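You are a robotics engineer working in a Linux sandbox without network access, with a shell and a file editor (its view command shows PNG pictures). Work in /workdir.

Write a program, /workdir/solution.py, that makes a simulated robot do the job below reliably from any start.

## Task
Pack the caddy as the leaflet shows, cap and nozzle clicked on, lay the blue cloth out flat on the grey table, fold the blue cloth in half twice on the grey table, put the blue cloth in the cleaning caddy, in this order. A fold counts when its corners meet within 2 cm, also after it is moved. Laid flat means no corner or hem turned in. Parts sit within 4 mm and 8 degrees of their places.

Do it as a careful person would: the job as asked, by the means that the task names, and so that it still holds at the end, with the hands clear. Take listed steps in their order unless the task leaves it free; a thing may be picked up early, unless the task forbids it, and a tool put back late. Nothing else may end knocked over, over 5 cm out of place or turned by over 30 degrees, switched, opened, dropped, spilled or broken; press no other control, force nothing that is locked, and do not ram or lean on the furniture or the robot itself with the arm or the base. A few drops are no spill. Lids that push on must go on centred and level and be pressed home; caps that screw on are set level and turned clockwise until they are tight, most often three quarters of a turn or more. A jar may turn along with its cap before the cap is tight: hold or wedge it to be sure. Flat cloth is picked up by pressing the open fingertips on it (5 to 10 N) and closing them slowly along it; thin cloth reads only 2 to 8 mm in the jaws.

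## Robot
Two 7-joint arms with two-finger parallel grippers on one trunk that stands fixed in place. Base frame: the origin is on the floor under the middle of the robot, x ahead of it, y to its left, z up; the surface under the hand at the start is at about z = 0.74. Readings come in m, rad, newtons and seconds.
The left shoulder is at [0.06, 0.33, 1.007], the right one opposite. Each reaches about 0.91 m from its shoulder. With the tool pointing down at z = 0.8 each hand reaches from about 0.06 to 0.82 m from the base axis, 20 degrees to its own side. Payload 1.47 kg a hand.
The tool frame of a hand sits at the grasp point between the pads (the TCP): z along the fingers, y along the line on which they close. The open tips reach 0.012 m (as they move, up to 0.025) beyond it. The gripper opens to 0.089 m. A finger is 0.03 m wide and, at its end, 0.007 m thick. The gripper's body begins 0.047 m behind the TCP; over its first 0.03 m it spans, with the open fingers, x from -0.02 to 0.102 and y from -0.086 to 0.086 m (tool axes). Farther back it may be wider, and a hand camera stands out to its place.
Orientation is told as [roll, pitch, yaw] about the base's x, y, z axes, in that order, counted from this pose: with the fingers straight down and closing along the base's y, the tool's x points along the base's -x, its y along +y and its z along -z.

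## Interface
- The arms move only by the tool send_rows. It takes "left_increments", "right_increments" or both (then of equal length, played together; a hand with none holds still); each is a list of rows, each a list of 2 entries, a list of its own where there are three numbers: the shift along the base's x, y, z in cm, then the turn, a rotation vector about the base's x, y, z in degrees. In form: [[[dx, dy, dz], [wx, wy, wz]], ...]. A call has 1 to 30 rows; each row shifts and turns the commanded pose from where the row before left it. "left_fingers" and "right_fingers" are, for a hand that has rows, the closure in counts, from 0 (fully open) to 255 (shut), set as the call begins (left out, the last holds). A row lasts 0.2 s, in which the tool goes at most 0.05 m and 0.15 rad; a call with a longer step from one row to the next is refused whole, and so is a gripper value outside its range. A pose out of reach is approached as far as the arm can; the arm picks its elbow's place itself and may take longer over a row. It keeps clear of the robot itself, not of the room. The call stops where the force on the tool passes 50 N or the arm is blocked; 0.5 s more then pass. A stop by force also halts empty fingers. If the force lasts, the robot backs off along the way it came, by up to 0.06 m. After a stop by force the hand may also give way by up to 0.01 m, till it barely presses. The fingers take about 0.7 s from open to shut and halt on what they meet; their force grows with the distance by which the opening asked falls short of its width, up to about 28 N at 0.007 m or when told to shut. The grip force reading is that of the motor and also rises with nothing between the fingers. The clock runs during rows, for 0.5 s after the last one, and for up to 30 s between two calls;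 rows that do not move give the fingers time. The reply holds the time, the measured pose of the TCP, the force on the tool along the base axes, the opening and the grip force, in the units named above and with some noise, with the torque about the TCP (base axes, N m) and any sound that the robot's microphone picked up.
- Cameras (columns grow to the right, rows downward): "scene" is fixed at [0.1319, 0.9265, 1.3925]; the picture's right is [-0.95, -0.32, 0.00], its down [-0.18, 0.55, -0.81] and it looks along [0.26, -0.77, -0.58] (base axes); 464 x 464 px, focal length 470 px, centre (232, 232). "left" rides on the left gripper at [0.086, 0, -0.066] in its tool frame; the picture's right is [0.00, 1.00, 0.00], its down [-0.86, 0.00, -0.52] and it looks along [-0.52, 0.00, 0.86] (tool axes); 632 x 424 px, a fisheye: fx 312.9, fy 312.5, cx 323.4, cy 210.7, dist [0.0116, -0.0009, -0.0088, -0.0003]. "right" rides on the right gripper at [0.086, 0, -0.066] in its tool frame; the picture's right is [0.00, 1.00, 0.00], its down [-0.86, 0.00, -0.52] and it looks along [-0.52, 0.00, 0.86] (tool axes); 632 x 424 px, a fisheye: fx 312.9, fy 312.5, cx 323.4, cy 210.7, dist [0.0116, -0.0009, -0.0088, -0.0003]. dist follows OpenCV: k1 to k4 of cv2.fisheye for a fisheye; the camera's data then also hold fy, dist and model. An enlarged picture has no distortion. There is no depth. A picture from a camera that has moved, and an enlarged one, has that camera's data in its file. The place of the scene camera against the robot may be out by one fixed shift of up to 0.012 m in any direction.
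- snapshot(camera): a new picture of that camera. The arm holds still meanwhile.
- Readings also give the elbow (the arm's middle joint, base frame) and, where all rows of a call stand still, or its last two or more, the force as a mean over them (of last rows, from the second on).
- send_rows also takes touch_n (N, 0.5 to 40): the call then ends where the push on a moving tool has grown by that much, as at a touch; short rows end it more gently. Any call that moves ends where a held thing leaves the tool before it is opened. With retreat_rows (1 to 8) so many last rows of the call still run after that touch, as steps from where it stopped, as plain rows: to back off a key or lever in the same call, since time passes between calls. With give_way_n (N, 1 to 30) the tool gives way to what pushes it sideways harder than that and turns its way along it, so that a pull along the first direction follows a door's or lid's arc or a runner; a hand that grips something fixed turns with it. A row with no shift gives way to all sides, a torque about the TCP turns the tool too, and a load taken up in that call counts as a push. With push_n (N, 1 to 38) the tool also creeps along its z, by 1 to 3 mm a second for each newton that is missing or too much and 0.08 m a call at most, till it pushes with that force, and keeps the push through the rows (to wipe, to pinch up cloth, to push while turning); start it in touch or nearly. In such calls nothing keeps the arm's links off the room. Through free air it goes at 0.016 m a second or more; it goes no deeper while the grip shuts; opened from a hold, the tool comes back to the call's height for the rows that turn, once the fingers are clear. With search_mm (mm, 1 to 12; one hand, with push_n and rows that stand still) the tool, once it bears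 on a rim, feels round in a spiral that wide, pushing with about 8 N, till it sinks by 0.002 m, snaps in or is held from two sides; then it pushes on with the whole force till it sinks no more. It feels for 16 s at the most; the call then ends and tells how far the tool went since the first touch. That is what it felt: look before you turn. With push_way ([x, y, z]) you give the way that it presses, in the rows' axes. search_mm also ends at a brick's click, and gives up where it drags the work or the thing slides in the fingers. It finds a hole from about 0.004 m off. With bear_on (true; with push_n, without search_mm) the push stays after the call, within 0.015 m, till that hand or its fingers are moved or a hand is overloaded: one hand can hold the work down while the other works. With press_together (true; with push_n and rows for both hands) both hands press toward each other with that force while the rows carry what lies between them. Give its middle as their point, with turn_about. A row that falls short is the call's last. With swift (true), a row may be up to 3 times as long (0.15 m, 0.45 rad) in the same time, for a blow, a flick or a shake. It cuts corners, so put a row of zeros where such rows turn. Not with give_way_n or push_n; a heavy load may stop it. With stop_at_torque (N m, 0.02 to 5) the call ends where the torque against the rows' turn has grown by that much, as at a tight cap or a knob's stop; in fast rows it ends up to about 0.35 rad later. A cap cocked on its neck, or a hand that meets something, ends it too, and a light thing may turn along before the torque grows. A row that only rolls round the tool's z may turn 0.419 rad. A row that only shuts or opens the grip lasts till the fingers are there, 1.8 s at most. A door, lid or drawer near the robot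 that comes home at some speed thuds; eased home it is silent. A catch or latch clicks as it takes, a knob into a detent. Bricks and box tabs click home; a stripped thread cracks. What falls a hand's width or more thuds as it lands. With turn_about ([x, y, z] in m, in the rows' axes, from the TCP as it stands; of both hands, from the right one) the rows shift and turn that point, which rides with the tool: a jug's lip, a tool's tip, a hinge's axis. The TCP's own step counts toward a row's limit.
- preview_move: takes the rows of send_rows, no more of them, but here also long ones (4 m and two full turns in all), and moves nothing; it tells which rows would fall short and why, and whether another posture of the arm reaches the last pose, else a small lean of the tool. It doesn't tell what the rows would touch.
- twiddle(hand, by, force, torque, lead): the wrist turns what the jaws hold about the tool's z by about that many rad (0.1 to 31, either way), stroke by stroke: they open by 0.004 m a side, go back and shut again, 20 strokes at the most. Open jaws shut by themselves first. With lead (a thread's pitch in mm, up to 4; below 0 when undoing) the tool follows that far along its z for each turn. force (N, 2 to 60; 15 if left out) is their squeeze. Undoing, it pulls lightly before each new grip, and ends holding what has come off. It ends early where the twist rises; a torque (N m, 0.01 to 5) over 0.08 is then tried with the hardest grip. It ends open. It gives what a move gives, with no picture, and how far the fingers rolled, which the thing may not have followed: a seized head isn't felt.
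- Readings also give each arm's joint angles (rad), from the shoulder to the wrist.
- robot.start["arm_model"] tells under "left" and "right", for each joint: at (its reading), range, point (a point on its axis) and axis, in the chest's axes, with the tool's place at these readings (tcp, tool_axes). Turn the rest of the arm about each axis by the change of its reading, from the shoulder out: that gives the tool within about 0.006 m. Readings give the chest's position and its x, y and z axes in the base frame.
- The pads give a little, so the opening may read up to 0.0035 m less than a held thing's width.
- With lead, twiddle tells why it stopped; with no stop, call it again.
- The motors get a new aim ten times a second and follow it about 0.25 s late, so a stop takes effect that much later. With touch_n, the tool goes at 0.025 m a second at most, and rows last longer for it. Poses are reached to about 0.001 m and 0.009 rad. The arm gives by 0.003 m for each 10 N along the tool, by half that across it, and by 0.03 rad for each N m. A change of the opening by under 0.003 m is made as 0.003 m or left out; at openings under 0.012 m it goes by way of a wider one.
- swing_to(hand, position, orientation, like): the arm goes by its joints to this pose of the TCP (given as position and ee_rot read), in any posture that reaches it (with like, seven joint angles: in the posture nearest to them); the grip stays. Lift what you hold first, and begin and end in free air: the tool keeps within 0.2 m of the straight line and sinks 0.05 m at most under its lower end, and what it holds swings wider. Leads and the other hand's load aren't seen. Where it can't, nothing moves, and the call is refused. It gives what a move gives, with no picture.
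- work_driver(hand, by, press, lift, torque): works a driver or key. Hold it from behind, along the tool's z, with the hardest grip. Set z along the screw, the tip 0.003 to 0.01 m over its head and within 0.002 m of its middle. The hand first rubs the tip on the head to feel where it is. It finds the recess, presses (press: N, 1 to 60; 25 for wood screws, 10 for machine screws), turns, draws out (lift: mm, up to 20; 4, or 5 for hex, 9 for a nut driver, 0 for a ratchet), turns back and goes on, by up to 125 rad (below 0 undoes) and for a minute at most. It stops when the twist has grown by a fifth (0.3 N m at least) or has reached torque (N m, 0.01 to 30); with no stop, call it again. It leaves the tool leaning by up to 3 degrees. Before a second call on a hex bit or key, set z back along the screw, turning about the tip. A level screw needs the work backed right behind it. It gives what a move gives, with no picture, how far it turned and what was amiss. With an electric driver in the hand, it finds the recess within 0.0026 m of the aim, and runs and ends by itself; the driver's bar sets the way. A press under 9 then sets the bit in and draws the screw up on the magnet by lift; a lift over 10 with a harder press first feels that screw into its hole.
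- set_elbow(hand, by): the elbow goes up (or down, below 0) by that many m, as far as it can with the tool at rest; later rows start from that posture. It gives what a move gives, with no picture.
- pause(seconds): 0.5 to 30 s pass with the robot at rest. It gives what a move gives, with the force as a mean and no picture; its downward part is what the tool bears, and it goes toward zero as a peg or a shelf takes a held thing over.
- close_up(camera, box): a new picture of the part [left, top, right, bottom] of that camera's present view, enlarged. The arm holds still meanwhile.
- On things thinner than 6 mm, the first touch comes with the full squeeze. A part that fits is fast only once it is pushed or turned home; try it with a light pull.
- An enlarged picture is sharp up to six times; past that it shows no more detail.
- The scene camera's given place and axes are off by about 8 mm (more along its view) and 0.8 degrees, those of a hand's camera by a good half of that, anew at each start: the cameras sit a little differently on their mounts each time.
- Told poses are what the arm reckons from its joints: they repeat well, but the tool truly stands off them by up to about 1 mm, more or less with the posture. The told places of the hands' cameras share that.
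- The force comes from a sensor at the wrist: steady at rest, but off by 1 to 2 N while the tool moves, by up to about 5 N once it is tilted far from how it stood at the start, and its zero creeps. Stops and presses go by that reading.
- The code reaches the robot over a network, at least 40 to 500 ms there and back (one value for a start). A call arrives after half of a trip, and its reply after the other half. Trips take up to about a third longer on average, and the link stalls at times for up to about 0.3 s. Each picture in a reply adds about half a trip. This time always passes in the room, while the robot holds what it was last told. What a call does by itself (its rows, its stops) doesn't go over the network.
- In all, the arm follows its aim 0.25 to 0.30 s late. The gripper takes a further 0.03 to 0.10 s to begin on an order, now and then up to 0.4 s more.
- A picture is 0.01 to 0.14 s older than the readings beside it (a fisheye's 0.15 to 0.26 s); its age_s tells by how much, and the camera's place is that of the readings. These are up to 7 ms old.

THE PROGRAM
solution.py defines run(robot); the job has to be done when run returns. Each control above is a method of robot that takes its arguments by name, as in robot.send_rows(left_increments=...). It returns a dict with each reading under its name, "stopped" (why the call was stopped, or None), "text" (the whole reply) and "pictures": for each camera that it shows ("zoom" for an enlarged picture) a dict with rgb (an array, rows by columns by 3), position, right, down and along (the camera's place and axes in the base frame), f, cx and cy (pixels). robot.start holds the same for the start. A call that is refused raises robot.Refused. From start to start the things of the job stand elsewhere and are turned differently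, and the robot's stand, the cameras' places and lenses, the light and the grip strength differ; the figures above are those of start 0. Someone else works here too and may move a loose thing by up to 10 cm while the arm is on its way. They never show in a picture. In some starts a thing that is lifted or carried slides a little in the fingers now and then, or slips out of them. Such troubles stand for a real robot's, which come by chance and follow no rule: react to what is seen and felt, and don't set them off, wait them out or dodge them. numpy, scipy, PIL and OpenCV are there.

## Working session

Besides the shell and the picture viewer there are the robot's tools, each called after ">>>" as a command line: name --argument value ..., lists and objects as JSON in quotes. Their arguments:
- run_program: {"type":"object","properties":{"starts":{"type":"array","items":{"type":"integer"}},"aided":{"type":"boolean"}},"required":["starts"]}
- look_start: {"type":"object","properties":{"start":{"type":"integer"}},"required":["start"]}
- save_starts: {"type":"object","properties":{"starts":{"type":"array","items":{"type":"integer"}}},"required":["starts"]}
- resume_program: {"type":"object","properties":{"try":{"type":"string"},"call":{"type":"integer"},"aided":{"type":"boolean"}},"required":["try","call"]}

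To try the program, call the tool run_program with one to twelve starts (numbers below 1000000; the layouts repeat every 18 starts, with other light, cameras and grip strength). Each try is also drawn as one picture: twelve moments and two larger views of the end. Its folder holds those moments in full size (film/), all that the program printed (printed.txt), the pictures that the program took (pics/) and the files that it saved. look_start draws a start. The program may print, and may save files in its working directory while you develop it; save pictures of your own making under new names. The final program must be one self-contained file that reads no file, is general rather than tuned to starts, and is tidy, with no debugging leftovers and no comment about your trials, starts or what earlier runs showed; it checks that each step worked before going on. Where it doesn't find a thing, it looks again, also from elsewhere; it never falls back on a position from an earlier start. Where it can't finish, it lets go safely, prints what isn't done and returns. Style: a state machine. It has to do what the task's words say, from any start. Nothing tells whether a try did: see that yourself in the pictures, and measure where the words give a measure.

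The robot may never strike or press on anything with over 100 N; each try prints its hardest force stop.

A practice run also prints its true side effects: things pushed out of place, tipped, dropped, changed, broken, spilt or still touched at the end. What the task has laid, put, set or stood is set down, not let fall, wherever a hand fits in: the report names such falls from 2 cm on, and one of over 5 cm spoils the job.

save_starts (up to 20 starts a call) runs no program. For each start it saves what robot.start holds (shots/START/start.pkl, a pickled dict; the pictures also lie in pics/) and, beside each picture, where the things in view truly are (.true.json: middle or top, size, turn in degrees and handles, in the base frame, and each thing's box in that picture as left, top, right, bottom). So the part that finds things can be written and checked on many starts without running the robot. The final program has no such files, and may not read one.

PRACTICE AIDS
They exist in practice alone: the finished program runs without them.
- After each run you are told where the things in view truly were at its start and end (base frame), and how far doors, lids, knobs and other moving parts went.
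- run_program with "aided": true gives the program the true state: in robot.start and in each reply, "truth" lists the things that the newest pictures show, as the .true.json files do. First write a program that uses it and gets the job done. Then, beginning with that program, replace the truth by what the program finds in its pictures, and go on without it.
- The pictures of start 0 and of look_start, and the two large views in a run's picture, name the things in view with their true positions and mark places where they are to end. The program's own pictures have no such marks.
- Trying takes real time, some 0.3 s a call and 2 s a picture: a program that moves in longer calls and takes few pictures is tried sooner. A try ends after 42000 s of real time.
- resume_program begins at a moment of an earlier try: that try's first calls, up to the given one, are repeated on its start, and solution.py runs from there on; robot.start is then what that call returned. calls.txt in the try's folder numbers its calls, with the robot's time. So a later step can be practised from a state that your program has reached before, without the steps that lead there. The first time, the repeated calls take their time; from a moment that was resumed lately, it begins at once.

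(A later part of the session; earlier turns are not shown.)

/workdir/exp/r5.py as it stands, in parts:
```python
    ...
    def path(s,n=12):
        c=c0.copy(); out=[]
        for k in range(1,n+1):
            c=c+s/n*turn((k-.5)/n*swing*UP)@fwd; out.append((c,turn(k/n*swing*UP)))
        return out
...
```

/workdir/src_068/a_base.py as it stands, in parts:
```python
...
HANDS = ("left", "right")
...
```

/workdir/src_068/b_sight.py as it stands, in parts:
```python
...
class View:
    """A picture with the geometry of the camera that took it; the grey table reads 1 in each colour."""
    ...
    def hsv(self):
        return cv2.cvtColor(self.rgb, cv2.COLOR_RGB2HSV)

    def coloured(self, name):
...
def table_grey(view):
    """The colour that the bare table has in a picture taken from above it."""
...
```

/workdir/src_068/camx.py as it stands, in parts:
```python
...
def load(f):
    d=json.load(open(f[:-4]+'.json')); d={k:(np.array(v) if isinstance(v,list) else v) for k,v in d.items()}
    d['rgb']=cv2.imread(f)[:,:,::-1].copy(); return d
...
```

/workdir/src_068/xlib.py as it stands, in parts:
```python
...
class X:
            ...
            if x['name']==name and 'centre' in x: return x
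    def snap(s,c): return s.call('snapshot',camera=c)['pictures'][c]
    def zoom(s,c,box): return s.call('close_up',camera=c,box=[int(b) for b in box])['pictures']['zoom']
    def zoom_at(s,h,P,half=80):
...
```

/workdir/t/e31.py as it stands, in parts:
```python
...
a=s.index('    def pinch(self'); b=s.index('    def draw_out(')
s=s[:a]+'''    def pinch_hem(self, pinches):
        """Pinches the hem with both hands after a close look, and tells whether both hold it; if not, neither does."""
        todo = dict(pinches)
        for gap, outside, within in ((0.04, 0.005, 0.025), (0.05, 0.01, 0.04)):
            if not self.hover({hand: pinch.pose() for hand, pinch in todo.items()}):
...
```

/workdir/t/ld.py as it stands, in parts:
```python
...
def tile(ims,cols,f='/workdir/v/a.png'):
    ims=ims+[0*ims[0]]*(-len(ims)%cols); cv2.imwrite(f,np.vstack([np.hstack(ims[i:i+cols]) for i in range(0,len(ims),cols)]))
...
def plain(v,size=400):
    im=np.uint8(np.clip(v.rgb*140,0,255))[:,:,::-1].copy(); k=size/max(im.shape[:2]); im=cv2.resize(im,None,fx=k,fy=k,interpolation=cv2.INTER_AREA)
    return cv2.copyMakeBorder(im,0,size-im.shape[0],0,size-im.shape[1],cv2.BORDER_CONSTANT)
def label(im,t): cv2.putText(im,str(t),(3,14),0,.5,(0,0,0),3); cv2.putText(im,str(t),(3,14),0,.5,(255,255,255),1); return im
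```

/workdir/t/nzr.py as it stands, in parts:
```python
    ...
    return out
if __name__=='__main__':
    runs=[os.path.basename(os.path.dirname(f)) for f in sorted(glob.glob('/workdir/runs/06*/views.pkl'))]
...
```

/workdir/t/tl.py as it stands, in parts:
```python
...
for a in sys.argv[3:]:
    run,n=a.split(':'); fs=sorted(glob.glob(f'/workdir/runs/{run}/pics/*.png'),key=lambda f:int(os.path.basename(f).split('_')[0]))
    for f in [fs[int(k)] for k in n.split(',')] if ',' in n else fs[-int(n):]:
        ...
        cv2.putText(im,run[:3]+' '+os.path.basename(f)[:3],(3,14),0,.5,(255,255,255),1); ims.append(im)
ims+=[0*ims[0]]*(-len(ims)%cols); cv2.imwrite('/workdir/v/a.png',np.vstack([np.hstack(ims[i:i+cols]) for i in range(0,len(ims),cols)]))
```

```bash
cd /workdir && ls runs/069_start210/pics | grep png | tail -12 | tr '\n' ' '; python3 - <<'E'
import cv2,glob,numpy as np,os
fs=sorted(glob.glob('/workdir/runs/069_start210/pics/*.png'),key=lambda f:int(os.path.basename(f).split('_')[0]))[-8:]
ims=[]
for f in fs:
    im=cv2.imread(f); k=400/max(im.shape[:2]); im=cv2.resize(im,None,fx=k,fy=k,interpolation=cv2.INTER_AREA); im=cv2.copyMakeBorder(im,0,400-im.shape[0],0,400-im.shape[1],0); cv2.putText(im,os.path.basename(f),(3,14),0,.5,(255,255,255)); ims.append(im)
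cv2.imwrite('/workdir/v/a.png',np.vstack([np.hstack(ims[:4]),np.hstack(ims[4:])]))
E
```

```text
034_zoom.png 041_zoom.png 044_left.png 047_zoom.png 057_right.png 060_zoom.png 062_right.png 065_zoom.png 067_right.png 070_zoom.png 072_right.png 075_zoom.png 
```

View /workdir/v/a.png

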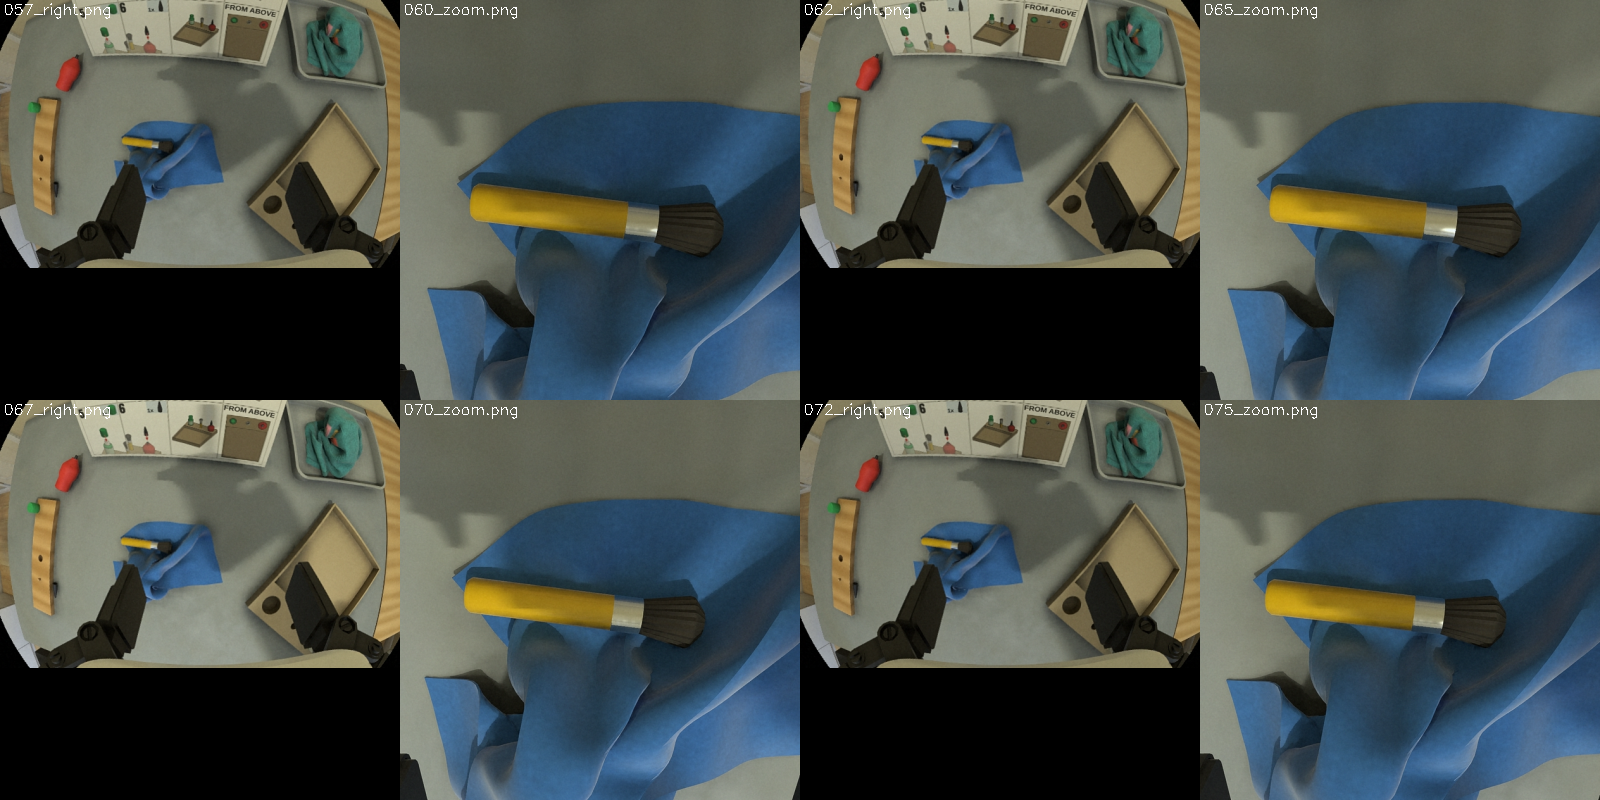

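```bash
cd /workdir && cat > t/vu.py <<'E'
# vu.py cols size RUN_startN:call,call | RUN_startN:-k (last k)   (unaided runs; pictures matched to calls.txt)
import cv2,glob,numpy as np,os,sys
def pictures(run):
    calls=[int(l.split()[0]) for l in open(f'/workdir/runs/{run}/calls.txt') if l.split()[-1] in('snapshot','close_up')]
    fs=[f for f in sorted(glob.glob(f'/workdir/runs/{run}/pics/*.png'),key=lambda f:int(os.path.basename(f).split('_')[0])) if not os.path.basename(f).startswith('000_')]
    return dict(zip(calls,fs))
if __name__=='__main__':
    cols,S=int(sys.argv[1]),int(sys.argv[2]); ims=[]
    for a in sys.argv[3:]:
        run,ns=a.split(':'); P=pictures(run)
        ns=sorted(P)[int(ns):] if ns[0]=='-' else [n for n in sorted(P) if int(ns.split('-')[0])<=n<=int(ns.split('-')[1])] if '-' in ns else map(int,ns.split(','))
        for n in ns:
            im=cv2.imread(P[n]); k=S/max(im.shape[:2]); im=cv2.resize(im,None,fx=k,fy=k,interpolation=cv2.INTER_AREA); im=cv2.copyMakeBorder(im,0,S-im.shape[0],0,S-im.shape[1],0)
            t=run[4:].replace('start','')+':%d'%n; cv2.putText(im,t,(3,14),0,.5,(0,0,0),3); cv2.putText(im,t,(3,14),0,.5,(255,255,255)); ims.append(im)
    ims+=[0*ims[0]]*(-len(ims)%cols); cv2.imwrite('/workdir/v/a.png',np.vstack([np.hstack(ims[i:i+cols]) for i in range(0,len(ims),cols)]))
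E
python3 t/vu.py 6 300 069_start209:-30
```

```text
(no output)
```

View /workdir/v/a.png

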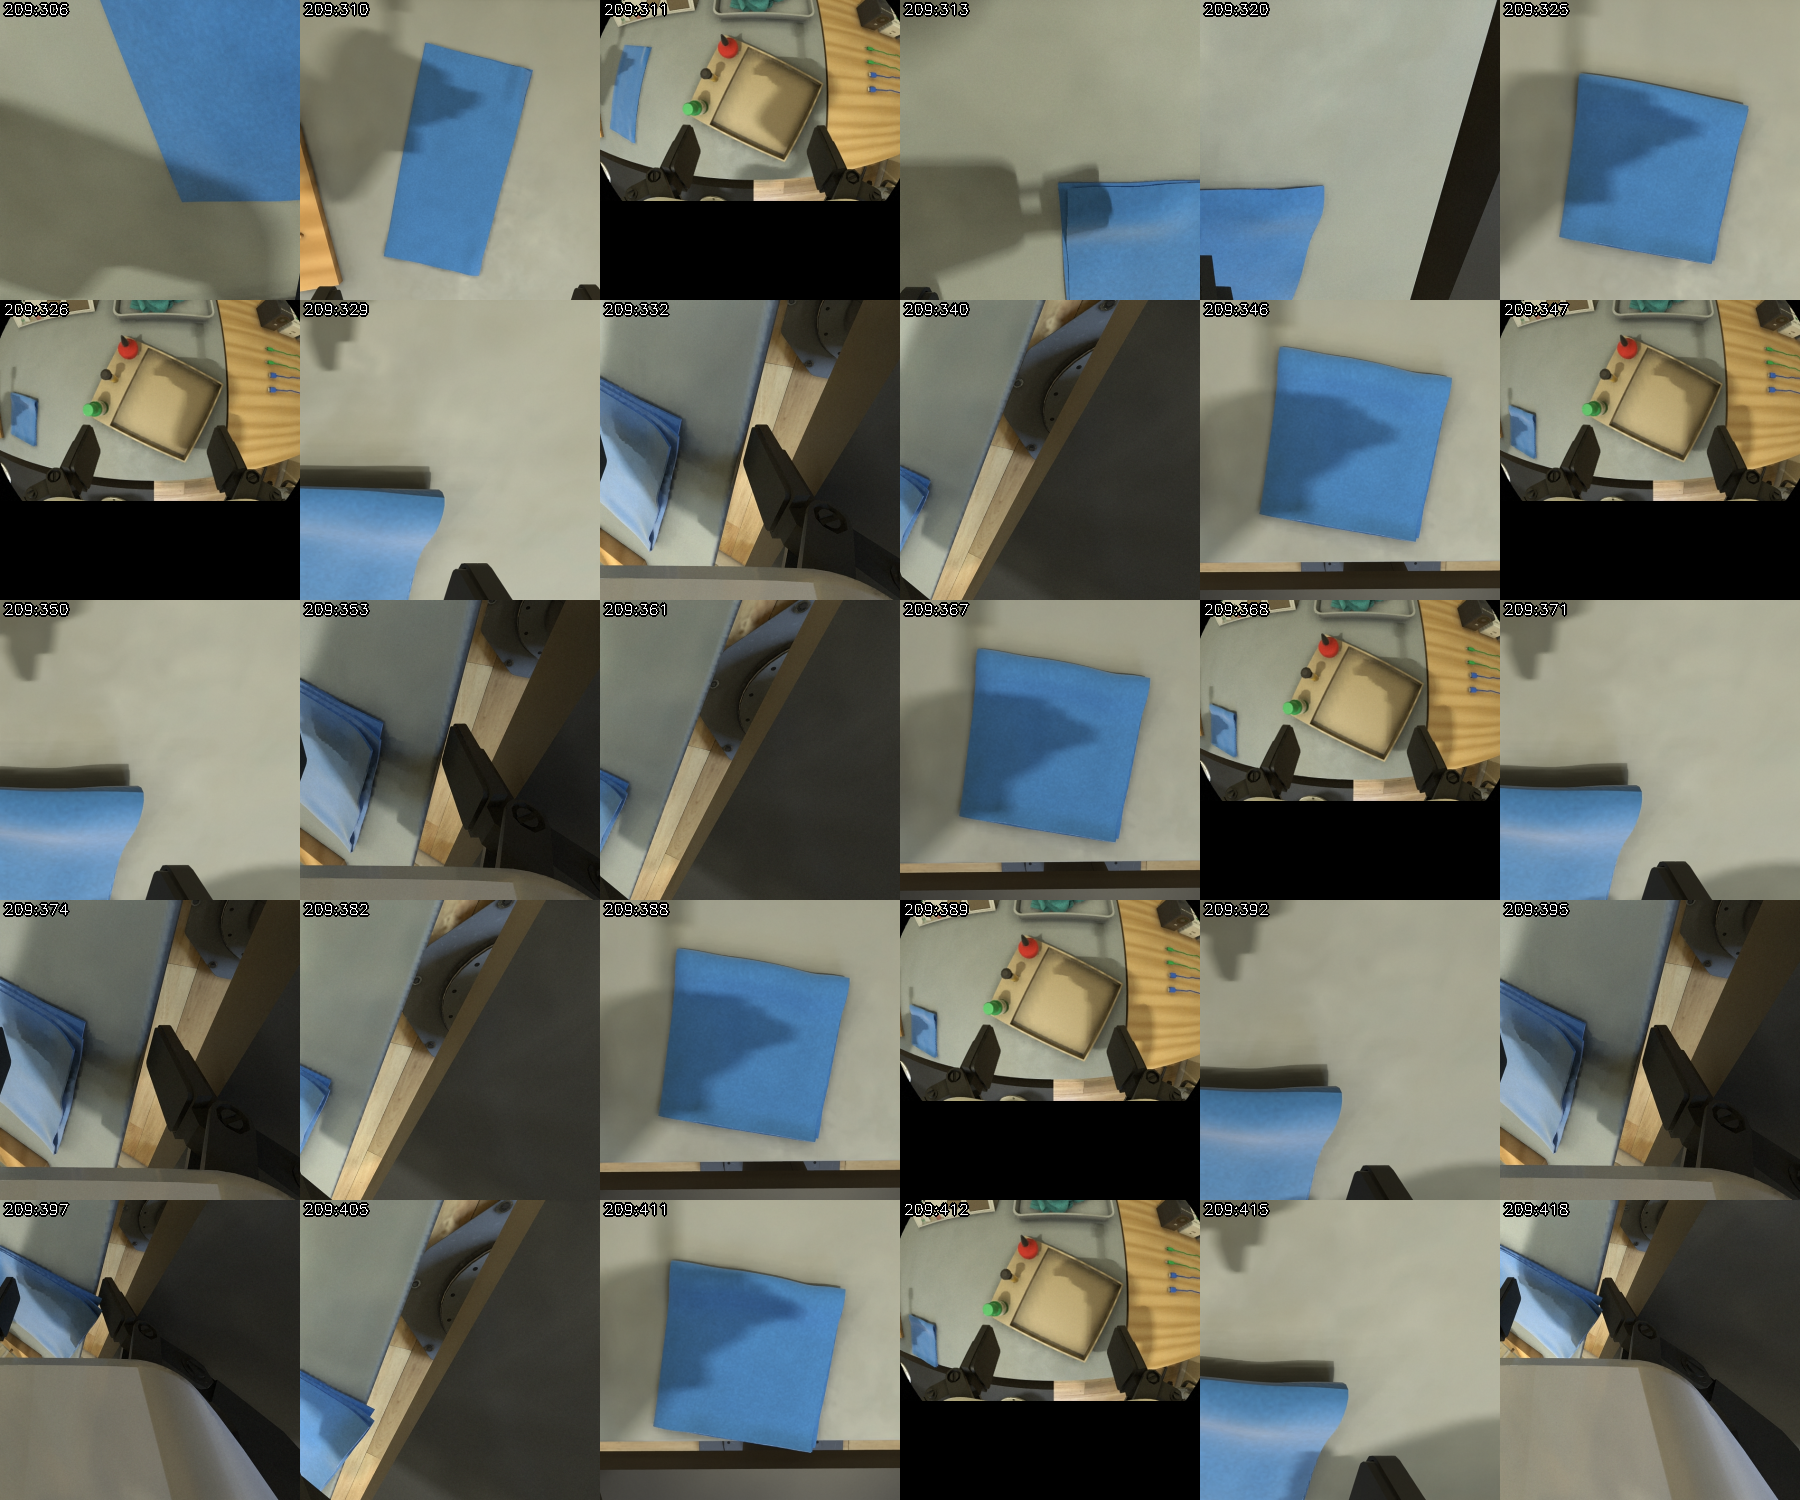

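```bash
cd /workdir && sed -n 1,116p src/b_sight.py; sed -n 205,255p src/b_sight.py
```

```text
# ---------------------------------------------------------------- the cameras

class View:
    """A picture with the geometry of the camera that took it; the grey table reads 1 in each colour."""

    def __init__(self, picture, tool=None, mount=np.zeros(6), grey=np.ones(3), gap=FULL_GAP):
        self.rgb = cv2.GaussianBlur(np.float32(picture["rgb"]), (0, 0), 0.7) / np.float32(grey)
        self.origin = np.array(picture["position"], float)
        self.axes = np.array([picture["right"], picture["down"], picture["along"]], float)
        self.centre = np.array([picture["cx"], picture["cy"]], float)
        self.focal = np.array([picture["f"], picture.get("fy", picture["f"])], float)
        self.fisheye = np.array(picture["dist"], float) if picture.get("model") == "fisheye" else None
        self.size = np.array(self.rgb.shape[1::-1])
        self.tool, self.gap = tool, gap
        if tool is not None:
            self.origin = self.origin + tool[1] @ mount[:3]
            self.axes = self.axes @ turn(tool[1] @ mount[3:]).T

    def bend(self, theta):
        return theta * np.polyval(np.r_[self.fisheye[::-1], 1.0], theta ** 2)

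    def pixels(self, points):
        q = (np.asarray(points, float) - self.origin) @ self.axes.T
        if self.fisheye is None:
            flat = q[..., :2] / np.maximum(q[..., 2:], 1e-3)
        else:
            radius = np.maximum(np.linalg.norm(q[..., :2], axis=-1, keepdims=True), 1e-9)
            flat = q[..., :2] / radius * self.bend(np.minimum(np.arctan2(radius, q[..., 2:]), 1.45))
        return self.centre + self.focal * flat

    def rays(self, pixels):
        flat = (np.asarray(pixels, float) - self.centre) / self.focal
        if self.fisheye is not None:
            radius = np.maximum(np.linalg.norm(flat, axis=-1, keepdims=True), 1e-9)
            theta = radius.copy()
            for _ in range(4):
                theta += radius - self.bend(theta)
            flat = flat / radius * np.tan(np.minimum(theta, 1.5))
        return unit(np.concatenate([flat, np.ones_like(flat[..., :1])], axis=-1) @ self.axes)

    def on_level(self, pixels, z):
        rays = self.rays(pixels)
        return self.origin + rays * ((z - self.origin[2]) / np.minimum(rays[..., 2:], -1e-3))

    def sample(self, image, points):
        """The image's values where the points appear; not a number outside the picture."""
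        pixels = np.float32(self.pixels(points))
        grid = pixels.reshape(-1, pixels.shape[-2], 2)
        values = cv2.remap(np.float32(image), grid[..., 0], grid[..., 1], cv2.INTER_LINEAR,
                           borderMode=cv2.BORDER_CONSTANT, borderValue=[np.nan] * 4)
        return values.reshape(pixels.shape[:-1] + image.shape[2:])

    def grain(self, point):
        """The width of a pixel at that point."""
        return float(np.linalg.norm(point - self.origin) / self.focal[0])

    @cached_property
    def hsv(self):
        return cv2.cvtColor(self.rgb, cv2.COLOR_RGB2HSV)

    def coloured(self, name):
        hue, saturation, value = cv2.split(self.hsv)
        metre = self.focal[0] / max(self.origin[2] - 0.8, 0.08)
        if name == "dark":
            around = cv2.morphologyEx(value, cv2.MORPH_CLOSE, np.ones((int(0.035 * metre),) * 2))
            limit = 0.52 * np.minimum(around, 1.15 * np.median(value[self.on_table | (value > 0.5)]))
            return (value < limit) & (saturation * value < 0.09) & self.on_table
        if name == "white":
            around = cv2.morphologyEx(value, cv2.MORPH_OPEN, np.ones((int(0.04 * metre),) * 2))
            warm = (hue > 15) & (hue < 65) & (saturation > 0.08) & (value > 0.6)
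            return (saturation < 0.24) & (warm | (value > 1.2 * np.maximum(around, 0.85)))
        (low, high), (pale, strong) = COLOURS[name]
        return ((hue - low) % 360 < high - low) & (saturation > pale) & (saturation < strong) & (value > 0.15)

    @cached_property
    def on_table(self):
        """Where the picture looks at the part of the table that the job is done on."""
        coarse = np.dstack(np.meshgrid(*(np.arange(1.5, length, 4) for length in self.size)))
        x, y, _ = cv2.split(cv2.resize(np.float32(self.on_level(coarse, TABLE)), tuple(self.size)))
        return (x > NEAR_EDGE + 0.002) & (x < FAR_EDGE) & (np.abs(y) < 0.72)

    @cached_property
    def fingers(self):
        """Where the hand's own fingers and body stand in the picture."""
        mask = np.zeros(self.rgb.shape[:2], np.uint8)
        if self.tool is None:
            return mask > 0
        tip, inner = tip_length(self.gap), self.gap / 2
        boxes = [((inner, inner + 0.009), (tip - 0.042, tip)), ((inner, inner + 0.036), (tip - 0.075, tip - 0.04))]
        for side, (ys, zs) in product((-1, 1), boxes):
            corners = np.array(list(product((-0.016, 0.016), side * np.array(ys), zs)))
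            pixels = self.pixels(self.tool[0] + corners @ self.tool[1].T)
            cv2.fillConvexPoly(mask, cv2.convexHull(np.int32(np.clip(pixels, -5000, 5000))), 1)
        return mask > 0


COLOURS = {"green": ((105, 158), (0.17, 1.1)), "red": ((-12, 14), (0.5, 1.1)), "blue": ((203, 235), (0.3, 1.1)),
           "tan": ((27, 46), (0.2, 0.44)), "wood": ((22, 64), (0.3, 0.75)), "yellow": ((37, 52), (0.72, 1.1))}


def table_grey(view):
    """The colour that the bare table has in a picture taken from above it."""
    rgb = view.rgb[40:260, 120:-120].reshape(-1, 3)
    plain = rgb[(rgb.min(1) > 0.74 * rgb.max(1)) & (rgb.max(1) > 60)]
    chroma = plain / plain.sum(1, keepdims=True)
    off = np.linalg.norm(chroma - np.median(chroma, 0), axis=1)
    return np.median(plain[off <= np.median(off)], 0)


def across_view(view, points, tangents, outward):
    """Normals of edges as the camera sees them, to the side of outward."""
    normals = unit(np.cross(tangents, points - view.origin))
    return normals * np.sign((normals * outward).sum(-1, keepdims=True))

    return 0.001 * ((np.array(place) + 0.5) / 10 - 16.5), likeness


def mount_swing(first, second):
    """What the fingers can't show of the mount: a turn about the TCP, from two views down that face different ways."""
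    shift, likeness = table_shift(first, second)
    if likeness < 0.3 or np.linalg.norm(shift) > 0.012:
        return np.zeros(6)
    below = at_height(first.origin, TABLE)
    effects = [np.cross(R.T, below - p).T[:2] for p, R in (first.tool, second.tool)]
    swing = np.linalg.lstsq(effects[0] - effects[1], shift, rcond=0.1)[0]
    return np.r_[np.cross(swing, (first.origin - first.tool[0]) @ first.tool[1]), swing]


class Cameras:
    """The two hand cameras, with what has been learnt about how they sit and what colour they give."""

    def __init__(self, body):
        self.body, self.mounts, self.greys, self.lenses = body, {}, {}, {}

    def calibrate(self, hand):
        """Needs open fingers and the camera looking down on the table; gives a whole view from there."""
        picture, (p, R) = self.picture(hand), self.body.pose(hand)
        grey = self.greys[hand] = table_grey(View(picture))
        mount = rough_mount(View(picture, (p, R), grey=grey))
        self.lenses[hand] = View(picture, (p, R), mount, grey)
        enlarged = [self.picture(hand, finger, 0.004) for finger in np.split(p + finger_edges()[0] @ R.T, 2)]
        self.mounts[hand] = fine_mount(enlarged, (p, R), mount, grey)
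        first, quarter = View(picture, (p, R), self.mounts[hand], grey), turn(-SIDE[hand] * np.pi / 2 * UP)
        self.body.move(hand, first.origin + quarter @ (p - first.origin), quarter @ R)
        self.body.still([hand], 2)
        self.mounts[hand] += mount_swing(first, self.look(hand))
        self.lenses[hand] = View(picture, (p, R), self.mounts[hand], grey)
        return self.lenses[hand]

    def picture(self, hand, points=None, margin=0.0):
        """The whole picture, or an enlarged one of those points with a margin round them."""
        if points is not None:
            lens, (p, R) = self.lenses[hand], self.body.pose(hand)
            points = lens.tool[0] + (np.reshape(points, (-1, 3)) - p) @ R @ lens.tool[1].T
            pixels = np.clip(lens.pixels(points), 0, lens.size)
            half = max(np.ptp(pixels, axis=0).max() / 2 + margin / lens.grain(points.mean(0)), 45)
            if half < lens.size[1] / 2:
                middle = np.clip((pixels.min(0) + pixels.max(0)) / 2, half, lens.size - half)
                box = [int(edge) for edge in np.r_[middle - half, middle - half] + [0, 0, int(2 * half), int(2 * half)]]
                return self.body.call("close_up", camera=hand, box=box)["pictures"]["zoom"]
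        return self.body.call("snapshot", camera=hand)["pictures"][hand]

    def look(self, hand, points=None, margin=0.02):
        return View(self.picture(hand, points, margin), self.body.pose(hand), self.mounts[hand], self.greys[hand],
                    self.body.gap(hand))
```

```bash
cd /workdir && cat src/f_cloth.py; sed -n 264,297p src/h_fold.py
```

```text
# ---------------------------------------------------------------- the cloth

CLOTH_SIDE, CLOTH_LEVEL, INSET = 0.35, TABLE + 0.002, 0.018


@dataclass
class Pinch:
    """A place on a hem: the hem's direction from there to the other hand's place, its outward normal, and how much it
    looks like a hem that lies flat. The hand's camera points to the other hand at a corner, elsewhere away from it."""
    point: np.ndarray
    along: np.ndarray
    out: np.ndarray
    score: float
    at_corner: bool

    def pose(self, gap=0.04, outside=0.005):
        """Fingers astride the hem, the outer one on the table, and a little way in from a corner."""
        p = self.point + INSET * self.at_corner * self.along - (gap / 2 - outside) * self.out
        return at_height(p, LOW), tool_axes(azimuth_of(self.along if self.at_corner else -self.along))


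@dataclass
class Corner:
    """A corner of the cloth's outline: the two edges that leave it, clockwise and counter-clockwise round the cloth,
    and how much it looks like a corner of the hem that lies flat."""
    point: np.ndarray
    edges: np.ndarray
    score: float = 1.0

    @property
    def outward(self):
        return -unit(self.edges.sum(0))

    def pinch(self, direction):
        """The place beside the corner on that one of its edges which runs most nearly that way."""
        along = self.edges[(self.edges @ direction).argmax()]
        out = np.cross(along, UP) * np.sign(np.cross(along, UP) @ self.outward)
        return Pinch(self.point, along, out, self.score, True)


def fit_line(points):
    """A point on the best line through the points, and its direction from the first to the last."""
    middle = points.mean(0)
    along = np.linalg.svd(points - middle, full_matrices=False)[2][0]
    return middle, along if along @ (points[-1] - points[0]) > 0 else -along


def meeting_point(first, second):
    (a, along_a), (b, along_b) = first, second
    return a + along_a * np.cross(b - a, along_b)[2] / (np.cross(along_a, along_b)[2] or 1e-9)


class Outline:
    """The cloth's outline in a picture, laid on the table: counter-clockwise, a point to the millimetre."""

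    def __init__(self, view, level=CLOTH_LEVEL):
        self.view = view
        blue = cv2.morphologyEx(np.uint8(view.coloured("blue") & ~view.fingers), cv2.MORPH_OPEN, np.ones((3, 3)))
        contours = cv2.findContours(blue, cv2.RETR_EXTERNAL, cv2.CHAIN_APPROX_NONE)[0]
        pixels = max(contours, key=cv2.contourArea, default=np.zeros((1, 1, 2), int))[:, 0]
        unseen = cv2.dilate(np.uint8(np.pad(view.fingers, 1, constant_values=True)), np.ones((9, 9)))[1:-1, 1:-1]
        points = np.c_[view.on_level(gaussian_filter1d(np.float64(pixels), 1.5, axis=0, mode="wrap"), level),
                       unseen[pixels[:, 1], pixels[:, 0]]]
        area = cv2.contourArea(np.float32(points[:, :2]), oriented=True)
        points = np.r_[points, points[:1]][::1 if area > 0 else -1]
        walked = np.r_[0, np.cumsum(np.minimum(np.linalg.norm(np.diff(points[:, :2], axis=0), axis=1), 0.01))]
        millimetres = np.arange(0, walked[-1] + 1e-9, 0.001)
        points = np.column_stack([np.interp(millimetres, walked, column) for column in points.T])
        self.points, self.seen, self.area = points[:, :3], points[:, 3] < 0.5, abs(area)

    def stretch(self, start, first, last):
        """The points from so many millimetres along the outline to so many, either way."""
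        steps = (start + np.arange(first, last, np.sign(last - first))) % len(self.points)
        return self.points[steps][self.seen[steps]]

    def unevenness(self, points):
        """How much the cloth's shade varies over those points; creases and ridges make it vary."""
        shade = self.view.sample(self.view.rgb[..., 2], points)
        shade = shade[shade > 0]
        return shade.std() / shade.mean() if len(shade) else 1.0

    def hem_at(self, index, spin):
        """The place at that point for a hand that comes along the outline counter-clockwise (1) or clockwise (-1)."""
        points = self.stretch(index, -25 * spin, 40 * spin)
        if len(points) < 45:
            return None
        middle, ahead = fit_line(points)
        out = spin * np.cross(ahead, UP)
        point = middle + (self.points[index % len(self.points)] - middle) @ ahead * ahead
        offsets = np.array(list(product(np.linspace(-0.02, 0.02, 6), np.linspace(-0.04, -0.004, 6))))
        score = 1 - np.abs((points - middle) @ out).max() / 0.005 - 4 * self.unevenness(point + offsets @ [ahead, out])
        return Pinch(point, -ahead, out, score, False)

    def corner_at(self, index, near=4, far=22):
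        sides = [self.stretch(index, way * near, way * far) for way in (-1, 1)]
        if min(len(side) for side in sides) < 0.4 * (far - near):
            return None
        lines = [fit_line(side) for side in sides]
        point, edges = meeting_point(*lines), np.array([along for _, along in lines])
        runs = []
        for way, along in zip((-1, 1), edges):
            away = self.stretch(index, way * near, way * 120) - point
            astray = np.abs(np.cross(away, along)[:, 2]) > 0.0012 + 0.08 * (away @ along)
            runs.append(away[np.r_[astray, True].argmax() - 1] @ along * ~astray[0])
        blunt = np.linalg.norm(self.points[index] - point) - 2 * self.view.grain(point)
        shares = np.array(list(product(np.linspace(0.004, 0.03, 6), repeat=2)))
        uneven = self.unevenness(point + shares[shares.sum(1) < 0.045] @ edges)
        score = (1 - abs(angle(*edges) - np.pi / 2) / 0.6 - max(blunt, 0) / 0.004 - 4 * uneven
                 - np.clip(1 - np.array(runs) / 0.045, 0, 1).sum())
        return Corner(point, edges, score)

    @cached_property
    def corners(self):
        """The places where the outline turns by about a right angle, the best first."""
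        before, after = (unit(way * (np.roll(self.points, -9 * way, 0) - self.points)) for way in (-1, 1))
        turning = np.arctan2(np.cross(before, after)[:, 2], (before * after).sum(1)) * self.seen
        peaks = np.flatnonzero((turning > 0.75) & (turning == maximum_filter1d(turning, 21, mode="wrap")))
        found = [self.corner_at(index) for index in peaks]
        return sorted((corner for corner in found if corner and corner.score > -2), key=lambda corner: -corner.score)

    def index_of(self, point):
        return int(np.linalg.norm(self.points - point, axis=1).argmin())

    def hollow(self, start, length):
        """How deep the deepest bay is in a stretch of the outline; a free hem has none."""
        points = np.float32(self.stretch(start, 0, length)[::5, :2])
        hull = cv2.convexHull(points)
        return max((cv2.pointPolygonTest(hull, (float(x), float(y)), True) for x, y in points), default=1.0)

    def corner_near(self, point, outward, within):
        """The best corner near that point which faces about that way."""
        near = [corner for corner in self.corners
                if np.linalg.norm((corner.point - point)[:2]) < within and angle(corner.outward, outward) < 0.7]
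        return max(near, key=lambda corner: corner.score - 25 * np.linalg.norm((corner.point - point)[:2]),
                   default=None)

    def pinch_near(self, expected, within):
        """The same kind of place to pinch as the expected one, near it and turned about the same way."""
        if expected.at_corner:
            corner = (self.corner_near(expected.point, expected.out - expected.along, within)
                      or self.square_corner(Corner(expected.point, np.array([expected.along, -expected.out])), 0.015))
            return corner and corner.pinch(expected.along)
        seen = self.hem_at(self.index_of(expected.point), int(np.sign(np.cross(expected.along, expected.out)[2])))
        fits = seen and np.linalg.norm(seen.point - expected.point) < within and angle(seen.out, expected.out) < 0.5
        return seen if fits else None

    def square_corner(self, expected, within):
        """Where two straight sides would meet near the expected corner, whether or not its tip is curled."""
        near = np.linalg.norm(self.points - expected.point, axis=1) < within + 0.03
        tip = int(np.where(near, self.points @ expected.outward, -9).argmax())
        corner = self.corner_at(tip, 20, 60) if near.any() else None
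        fits = corner and np.linalg.norm(corner.point - expected.point) < within and abs(np.dot(*corner.edges)) < 0.3
        return corner if fits else None

    def distance_to(self, point):
        return np.linalg.norm(self.points - point, axis=1).min()

    def has_ear(self):
        """Whether a corner lies turned back on top: its raised hems draw thin dark lines well inside the four sides."""
        u, v = (np.linspace(0, 1, 180)[:, None] * side for side in self.quad.points[[1, 3]] - self.quad.points[0])
        points = self.quad.points[0] + u[:, None] + v + 0.004 * UP
        shade = np.log(np.fmax(self.view.sample(cv2.GaussianBlur(self.view.rgb[..., 2], (0, 0), 1.5), points), 0.02))
        lines = cv2.morphologyEx(shade, cv2.MORPH_BLACKHAT, cv2.getStructuringElement(cv2.MORPH_ELLIPSE, (11, 11)))
        return (lines[30:-30, 30:-30] > 0.1).sum() > 280

    @cached_property
    def quad(self):
        """The outline taken as four straight sides, if it is all in view."""
        if self.area < 0.01 or self.seen.mean() < 0.9:
            return None
        box = cv2.boxPoints(cv2.minAreaRect(np.float32(self.points[:, :2])))
        ends = np.sort([(self.points[:, :2] @ way).argmax() for way in box - box.mean(0)])
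        lengths = (np.roll(ends, -1) - ends) % len(self.points)
        sides = [self.stretch(end, 3, max(length - 3, 4)) for end, length in zip(ends, lengths)]
        if min(len(side) for side in sides) < 60:
            return None
        lines = [fit_line(side[len(side) // 8:-len(side) // 8]) for side in sides]
        points = np.array([meeting_point(lines[i - 1], lines[i]) for i in range(4)])
        dents = [np.cross(along, side - middle)[:, 2].max() for side, (middle, along) in zip(sides, lines)]
        return Quad(points, self.points[ends], np.array(dents))


@dataclass
class Quad:
    """Four sides, counter-clockwise: where they meet, the outline's tips there, and how far each is dented."""
    points: np.ndarray
    tips: np.ndarray
    dents: np.ndarray

    @property
    def centre(self):
        return self.points.mean(0)

    @property
    def lengths(self):
        return np.linalg.norm(np.roll(self.points, -1, 0) - self.points, axis=1)

    def corner(self, direction):
        """The corner that lies most nearly that way from the middle."""
        i = int((unit(self.points - self.centre) @ direction).argmax())
        return Corner(self.points[i], unit(self.points[[i - 1, (i + 1) % 4]] - self.points[i]))

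    def normal(self, direction):
        """The outward normal of the side that faces most nearly that way."""
        normals = unit(np.cross(np.roll(self.points, -1, 0) - self.points, UP))
        return normals[(normals @ direction).argmax()]

    def pinches(self, out):
        """The hands' places at the two ends of the side with that normal."""
        line = np.cross(out, UP)
        return {hand: self.corner(out + side * line).pinch(-side * line) for hand, side in SIDE.items()}

    def skew(self, out):
        """How far the side with that normal is shifted against the opposite one, towards the left hand's end."""
        left, right = (pinch.point for pinch in self.pinches(out).values())
        far_right, far_left = (pinch.point for pinch in self.pinches(-out).values())
        return (left + right - far_left - far_right) @ unit(far_left - far_right) / 2

    def measures(self, long, short, within):
        """Whether the sides are straight and of those lengths."""
        expected = np.array([long, short] * 2)
        off = min(np.abs(self.lengths - sides).max() for sides in (expected, expected[::-1]))
        return off < within and self.dents.max() < 0.6 * within

    def is_flat(self, within):
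        """A hem that is turned in shortens two sides; a corner that is turned in leaves a dent."""
        full_sized = self.lengths.min() > CLOTH_SIDE - within and self.lengths.max() < CLOTH_SIDE + 0.02
        return full_sized and self.dents.max() < within


# ---------------------------------------------------------------- how to handle the cloth

HANG, LOW = 1.12, TABLE + 0.0275
LAYING = [(-0.2335, HANG), (-0.2335, 1.1), (-0.18, 1.076), (-0.135, 1.058), (-0.1, 1.038), (0.0915, 0.82),
          (0.1315, 0.804)]
BRUSHING = [(0.1, HANG + 0.005), (0.1, 1.096), (0.07, 1.078), (0.0, 1.066), (-0.1, 1.05), (-0.16, 1.04), (-0.2, 1.09)]
HALVING = [(0.065, HANG + 0.005), (0.062, 1.096), (0.035, 1.078), (-0.04, 1.066), (-0.075, 1.052), (-0.11, 1.03),
           (-0.2, 0.915), (-0.16, 0.885), (-0.12, 0.845)]
TRAILING = [(-0.1, 1.15), (-0.1, 1.1), (-0.05, 1.03), (0.12, 0.84), (0.16, 0.804)]
TAKE_FROM_SIDE, TAKE_APART, OVERHANG = 0.014, 0.127, 0.019
DOUBLE_PLEAT = {"left": (0.0062, 0.016), "right": (0.0045, 0.011)}
STOWING = [(-0.141, 1.15), (-0.141, 1.04), (-0.141, 0.99), (-0.111, 0.965), (-0.061, 0.93), (0.055, 0.818),
           (0.083, 0.794)]


@dataclass
class Hem:
    """A hem stretched between the hands: a point that its middle passes over, the direction to the left hand,
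    its outward normal, half the distance between the hands, and the hands that hold it short of a corner."""
    middle: np.ndarray
    line: np.ndarray
    out: np.ndarray
    half: float = 0.157
    short_hands: tuple = ()

    def poses(self, along, z):
        """Both hands' poses at that distance outward and that height; they lean forward where the reach is long."""
        poses = {}
        for hand, side in SIDE.items():
            p = at_height(self.middle + side * self.half * self.line + along * self.out, z)
            reaching = np.clip(2.5 * (np.hypot(p[0], p[1] - 0.33 * side) - 0.6) + z - HANG, 0, 0.4)
            camera = side * self.line * (1 if hand in self.short_hands else -1)
            poses[hand] = p, turn([0, -reaching, 0]) @ tool_axes(azimuth_of(camera))
        return poses

    def routes(self, stations):
        return {hand: [self.poses(*station)[hand] for station in stations] for hand in HANDS}

    def border(self, first, last):
        """Points over the ground that the cloth covers between two stations."""
        points = box_points((first, last), (-self.half - 0.018, self.half + 0.018), (0, 0), 0.02)
        return self.middle + points @ [self.out, self.line, UP]


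def hands_apart(poses):
    """The least distance between the two hands while they pinch."""
    left, right = (p + hand_shape(0.0, 0.05)[1] @ R.T for p, R in poses.values())
    return np.linalg.norm(left[:, None] - right, axis=-1).min()


def holding_poses(pinches):
    """The hands' poses once both have pinched; and the hand, if the places are so close that one is needed,
    that goes first and draws its corner back to make room."""
    poses, first = {hand: pinches[hand].pose() for hand in HANDS}, "right" if pinches["right"].at_corner else "left"
    if hands_apart(poses) > 0.04:
        return poses, None
    p, R = poses[first]
    return poses | {first: (p - 0.04 * pinches[first].along + 0.03 * UP, R)}, first


def wheeling(starts, ends):
    """Routes that take both hands from one pair of poses to another, wheeling round the point between them."""
    middles = [(poses["left"][0] + poses["right"][0]) / 2 for poses in (starts, ends)]
    spans = [(poses["left"][0] - poses["right"][0]) / 2 for poses in (starts, ends)]
    swing = (azimuth_of(spans[1]) - azimuth_of(spans[0]) + np.pi) % (2 * np.pi) - np.pi
    routes = {hand: [] for hand in HANDS}
    for share, (hand, side) in product(np.linspace(0, 1, 7)[1:], SIDE.items()):
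        half = np.interp(share, (0, 1), np.linalg.norm(spans, axis=1)) * heading(azimuth_of(spans[0]) + share * swing)
        R = turn(share * rotvec(ends[hand][1] @ starts[hand][1].T)) @ starts[hand][1]
        routes[hand].append((middles[0] + share * (middles[1] - middles[0]) + side * half, R))
    return routes


def hoisting(poses, hem):
    """Routes from the table up to where the cloth hangs before it is laid out."""
    lifted = {hand: (p + 0.05 * UP, R) for hand, (p, R) in poses.items()}
    return {hand: [lifted[hand]] + route for hand, route in wheeling(lifted, hem.poses(*LAYING[0])).items()}


def peeling(poses, centre, strip):
    """Routes that peel the flat cloth off the table by a hem, and bring it to where it hangs before the first fold."""
    span = poses["left"][0] - poses["right"][0]
    line, half = unit(at_height(span, 0)), np.linalg.norm(span) / 2
    lifted = Hem(centre, line, np.cross(UP, line), half)
    to_middle_line = -centre[1] * lifted.out[1]
    rising = lifted.routes([(0.07, 1.0), (max(to_middle_line, 0.04), HANG + 0.01)])
    hanging = replace(strip, half=half).poses(*HALVING[0])
    turning = wheeling({hand: route[-1] for hand, route in rising.items()}, hanging)
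    return {hand: [(p + 0.03 * UP, R)] + rising[hand] + turning[hand] for hand, (p, R) in poses.items()}


def by_tip(tip, R, gap, side):
    """The tool's place when the end of the pad on that side is at the tip."""
    return tip - tip_length(gap) * R[:, 2] - gap / 2 * R[:, 1] * np.sign(R[:, 1] @ side)


def side_by_side(corner, end, open_side):
    """For each hand, its place on the end of a strip and its camera's direction, away from the other hand."""
    first = "left" if open_side[1] > 0 else "right"
    return {first: (corner - TAKE_FROM_SIDE * open_side, open_side),
            other(first): (corner - (TAKE_FROM_SIDE + TAKE_APART) * open_side, -open_side)}


def under_edge(x, y, z, lean=30, gap=0.08):
    """The right hand's pose, leaning over the table's edge by so many degrees, with its lower pad's end there."""
    R = turn([0, -np.radians(lean), 0]) @ tool_axes(-np.pi / 2)
    return by_tip(np.array([x, y, z]), R, gap, -heading(0)), R


class ClothPlanner:
    """Chooses where on the table the cloth is handled, and from which side."""

    def __init__(self, body, room):
        self.arms, self.room = body.arms, room
        heights = room.heights(with_cloth=False)
        self.obstacles = Obstacles(heights)
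        bare = np.uint8((heights < TABLE + 0.004) & (GRID[..., 0] < FAR_EDGE - 0.05))
        inside, outside = (cv2.distanceTransform(mask, cv2.DIST_L2, 5) for mask in (bare, 1 - bare))
        self.free = CELL * (inside - outside)

    def has_room(self, p, R, gap):
        """For each pose, whether the hand keeps clear of what stands on the table."""
        fingers, rest = hand_shape(0.0, gap)
        return ((self.obstacles.clearance(p + 0.004 * UP, R, fingers, 0.0025) > 0)
                & (self.obstacles.clearance(p, R, rest, 0.008) > 0))

    def free_run(self, p, R, shifts):
        """How many of those shifts, from the first on, a hand that is open to pinch can make."""
        return int(np.r_[self.has_room(p + shifts, np.array([R] * len(shifts)), 0.04), False].argmin())

    def ease(self, options, gap=0.05, apart=0.0):
        """For each option, a route for each hand in it: the joints' slack, less where a hand comes too near something
        or the arms too near each other; below zero it can't be done."""
        eases, spines = [], []
        for hand in options[0]:
            p, R = (np.array(column) for column in zip(*(pose for option in options for pose in option[hand])))
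            q = self.arms[hand].postures(p, R)
            slack = np.minimum(self.arms[hand].slack(q), 0.3)
            ease = np.where(self.has_room(p, R, gap), slack, -0.5).reshape(len(options), -1)
            wraps = (np.abs(np.diff(q[:, 6].reshape(ease.shape), axis=1)) > np.pi).any(1)
            eases.append(np.where(wraps, -0.5, ease.min(1)))
            spines.append(self.arms[hand].spine(q))
        if len(spines) == 2:
            distances = np.linalg.norm(spines[0][:, :, None] - spines[1][:, None], axis=-1)
            eases.append(8 * (distances.reshape(len(options), -1).min(1) - apart))
        return np.min(eases, axis=0)

    def room_for(self, points):
        return float(look_up(self.free, points).min())

    def flat_place(self, way):
        """Where to lay the cloth, away from the robot (1) or towards it (-1), and how much room it has there."""
        hems = [Hem(np.array([x, y, TABLE]), heading(yaw + np.pi / 2), way * heading(yaw)) for x, y, yaw in
                product(np.arange(0.43, 0.545, 0.01), np.arange(-0.13, 0.17, 0.005), np.radians(range(-24, 25, 6)))]
        rooms = np.array([self.room_for(hem.border(-0.19, 0.18)) for hem in hems])
        merits = np.minimum(rooms, 0.035) - [0.08 * abs(hem.middle[0] - 0.46) + 0.03 * abs(hem.middle[1])
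                                             + 0.015 * abs(hem.line[0]) for hem in hems]
        best = np.argsort(-merits)[:60]
        eases = self.ease([hems[i].routes(LAYING[::2] + [(0.185, 0.804)]) for i in best])
        i = best[np.argmax(merits[best] + 0.04 * eases - (eases < 0.03))]
        return hems[i], rooms[i]

    def strip_place(self):
        """Where the open side of the once folded cloth is to lie, so that the hands can then work side by side on it
        and push it to where the right hand can reach under the table's edge."""
        hems = []
        turns = np.radians(range(66, 85, 3))
        for x, y, turned in product(np.arange(0.41, 0.48, 0.015), np.arange(-0.09, 0.15, 0.015), turns):
            out = -heading(turned)
            hems.append(Hem(np.array([x, y, TABLE]) + CLOTH_SIDE / 4 * out, heading(turned + np.pi / 2), out))
        exits = np.array([hem.middle + (NEAR_EDGE - hem.middle[0]) / hem.line[0] * hem.line for hem in hems])
        rooms = np.array([self.room_for(np.r_[hem.border(-0.2, 0.05), np.linspace(point, point - 0.19 * hem.out, 10)])
                          for hem, point in zip(hems, exits)])
        merits = 8 * np.minimum(rooms, 0.03) - 5 * np.maximum(-0.04 - exits[:, 1], 0)
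        best = np.argsort(-merits, kind="stable")[:max((merits > 0.12).sum(), 30)]
        hems = [hems[i] for i in best]
        halving = self.ease([hem.routes(HALVING[:1] + HALVING[4::2] + [(0.01, 0.81)]) for hem in hems], apart=0.15)
        quartering = self.ease([{hand: [(at_height(place + along * hem.line, z), tool_axes(azimuth_of(camera)))
                                        for along, z in ((-0.18, LOW), (0, 0.89), (0.19, LOW + 0.01))]
                                 for hand, (place, camera) in side_by_side(hem.middle, hem.line, hem.out).items()}
                                for hem in hems])
        return hems[np.argmax(np.minimum(halving, quartering) + merits[best])]

    def side_to_lift(self, quad, strip):
        """The normal of the hem for the first fold. A cloth is never quite square: the hem should be one whose skew
        leaves the lower layer standing out at the strip's far end, where the second fold takes both layers."""
        near, right, left = (quad.normal(heading(azimuth)) for azimuth in (np.pi, -np.pi / 2, np.pi / 2))
        if quad.skew(near) > -0.002:
            return near
        options = []
        for out in (right, left):
            poses = {hand: pinch.pose() for hand, pinch in quad.pinches(out).items()}
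            options.append({hand: [poses[hand]] + route for hand, route in peeling(poses, quad.centre, strip).items()})
        return (near, right, left)[np.argmax([0.02, *np.minimum(self.ease(options, 0.04, 0.11), 0.09)])]

    def stowing(self):
        """The right hand's poses that draw the cloth, hanging by its open corner, along a diagonal of the caddy's tray,
        and the way that it goes. The cloth lands the same way up as it lay, or its layers would slide apart."""
        caddy, options = self.room.slabs[CADDY], []
        tray = caddy.place(CADDY.pockets[0].mean(0))
        for tilt, across in product(np.radians([33, 22, 10]), (1, -1)):
            way = unit(caddy.place([across, -1, 0]) - caddy.centre)
            start, aside = tray - (0.044 - 0.066 * tilt) * np.cross(UP, way), 0.027 * unit(tray - caddy.centre)
            R = tool_axes(azimuth_of(way) + np.pi / 2, tilt)
            route = [(at_height(start + along * way + aside * (along < 0), z), R) for along, z in STOWING]
            options.append((route, way))
        eases = self.ease([{"right": route} for route, _ in options], 0.03)
        return options[int(np.argmax(np.minimum(eases, 0.15)))]
        self.room.cloth_top, self.steps_done = TABLE + 0.03, 2
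        return self.first_fold

    def first_fold(self):
        """Lifts the cloth by a hem, and turns it so that the hands can later take an end of the strip side by side."""
        self.attempt("fold the cloth", 5)
        planner = self.planner()
        self.hem = planner.strip_place()
        out = planner.side_to_lift(self.quad, self.hem)
        self.skew = self.quad.skew(out)
        if not self.pinch_hem(self.quad.pinches(out)):
            return self.check_flat
        self.hem.half = np.linalg.norm(self.body.at("left") - self.body.at("right")) / 2
        self.go(peeling({hand: self.body.pose(hand) for hand in HANDS}, self.quad.centre, self.hem), 0.035)
        return self.lay_half

    def lay_half(self):
        """Drags the lower hem over the table till its corners trail, lays half of the cloth down and looks where they
        lie; it is lifted again if one of them is turned in."""
        hem, tries = self.hem, self.attempt("lay half of the cloth down", 15)
        self.body.still(HANDS, 2)
        self.go(hem.routes(HALVING[1:]), 0.03)
        if not self.holds_cloth(HANDS):
            return self.put_cloth_down
        self.lower_corners, whole = {}, True
        for hand, side in SIDE.items():
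            expected = Corner(hem.middle + side * CLOTH_SIDE / 2 * hem.line, np.array([-hem.out, -side * hem.line]))
            outline = self.outline(hand, expected.point, 0.09)
            seen = outline.square_corner(expected, 0.05)
            self.lower_corners[hand] = (seen or expected).point
            whole &= seen is not None and outline.distance_to(seen.point) < 0.013
        if whole or tries % 3 == 0:
            return self.close_first_fold
        self.go(hem.routes([(-0.1, 0.95), (0.0, 1.1), HALVING[0]]), 0.035)
```

```bash
cd /workdir && cat >> t/ld.py <<'E'
def uviews(run,only=None):
    """unaided run: call -> View without mount correction or tool pose"""
    calls=[int(l.split()[0]) for l in open(f'/workdir/runs/{run}/calls.txt') if l.split()[-1] in('snapshot','close_up')]
    fs=[f for f in sorted(glob.glob(f'/workdir/runs/{run}/pics/*.png'),key=lambda f:int(os.path.basename(f).split('_')[0])) if not os.path.basename(f).startswith('000_')]
    def pic(f):
        d=json.load(open(f[:-4]+'.json')); d['rgb']=cv2.imread(f)[:,:,::-1].copy(); return d
    greys={h:table_grey(View(pic([f for f in fs if h in f][0]))) for h in HANDS}; out={}
    for n,f in zip(calls,fs):
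        if only is not None and n not in only: continue
        d=pic(f); h=d.get('camera') or d.get('of') or ('left' if 'left' in f else 'right')
        out[n]=View(d,grey=greys[h if h in greys else 'right']); out[n].meta={k:v for k,v in d.items() if k!='rgb'}
    return out
E
python3 - <<'E'
exec(open('/workdir/t/ld.py').read())
V=uviews('069_start209',(332,353,374,395,397,418)); ims=[]
print(V[332].meta)
for n,v in V.items():
    im=plain(v,400); b=cv2.resize(np.uint8(v.coloured('blue')),(400,400)); s=cv2.resize(v.hsv[...,1],(400,400))
    im2=cv2.applyColorMap(np.uint8(np.clip(s*b*300,0,255)),cv2.COLORMAP_JET); ims+= [label(im,n),im2]
tile(ims,4)
E
```

```text
{'position': [0.1878, -0.0837, 0.8108], 'right': [-0.8661, 0.0036, -0.4999], 'down': [-0.2544, 0.8577, 0.4467], 'along': [0.4304, 0.514, -0.7419], 'f': 415.5, 'cx': 157.2, 'cy': 193.8, 'age_s': 0.164}
```

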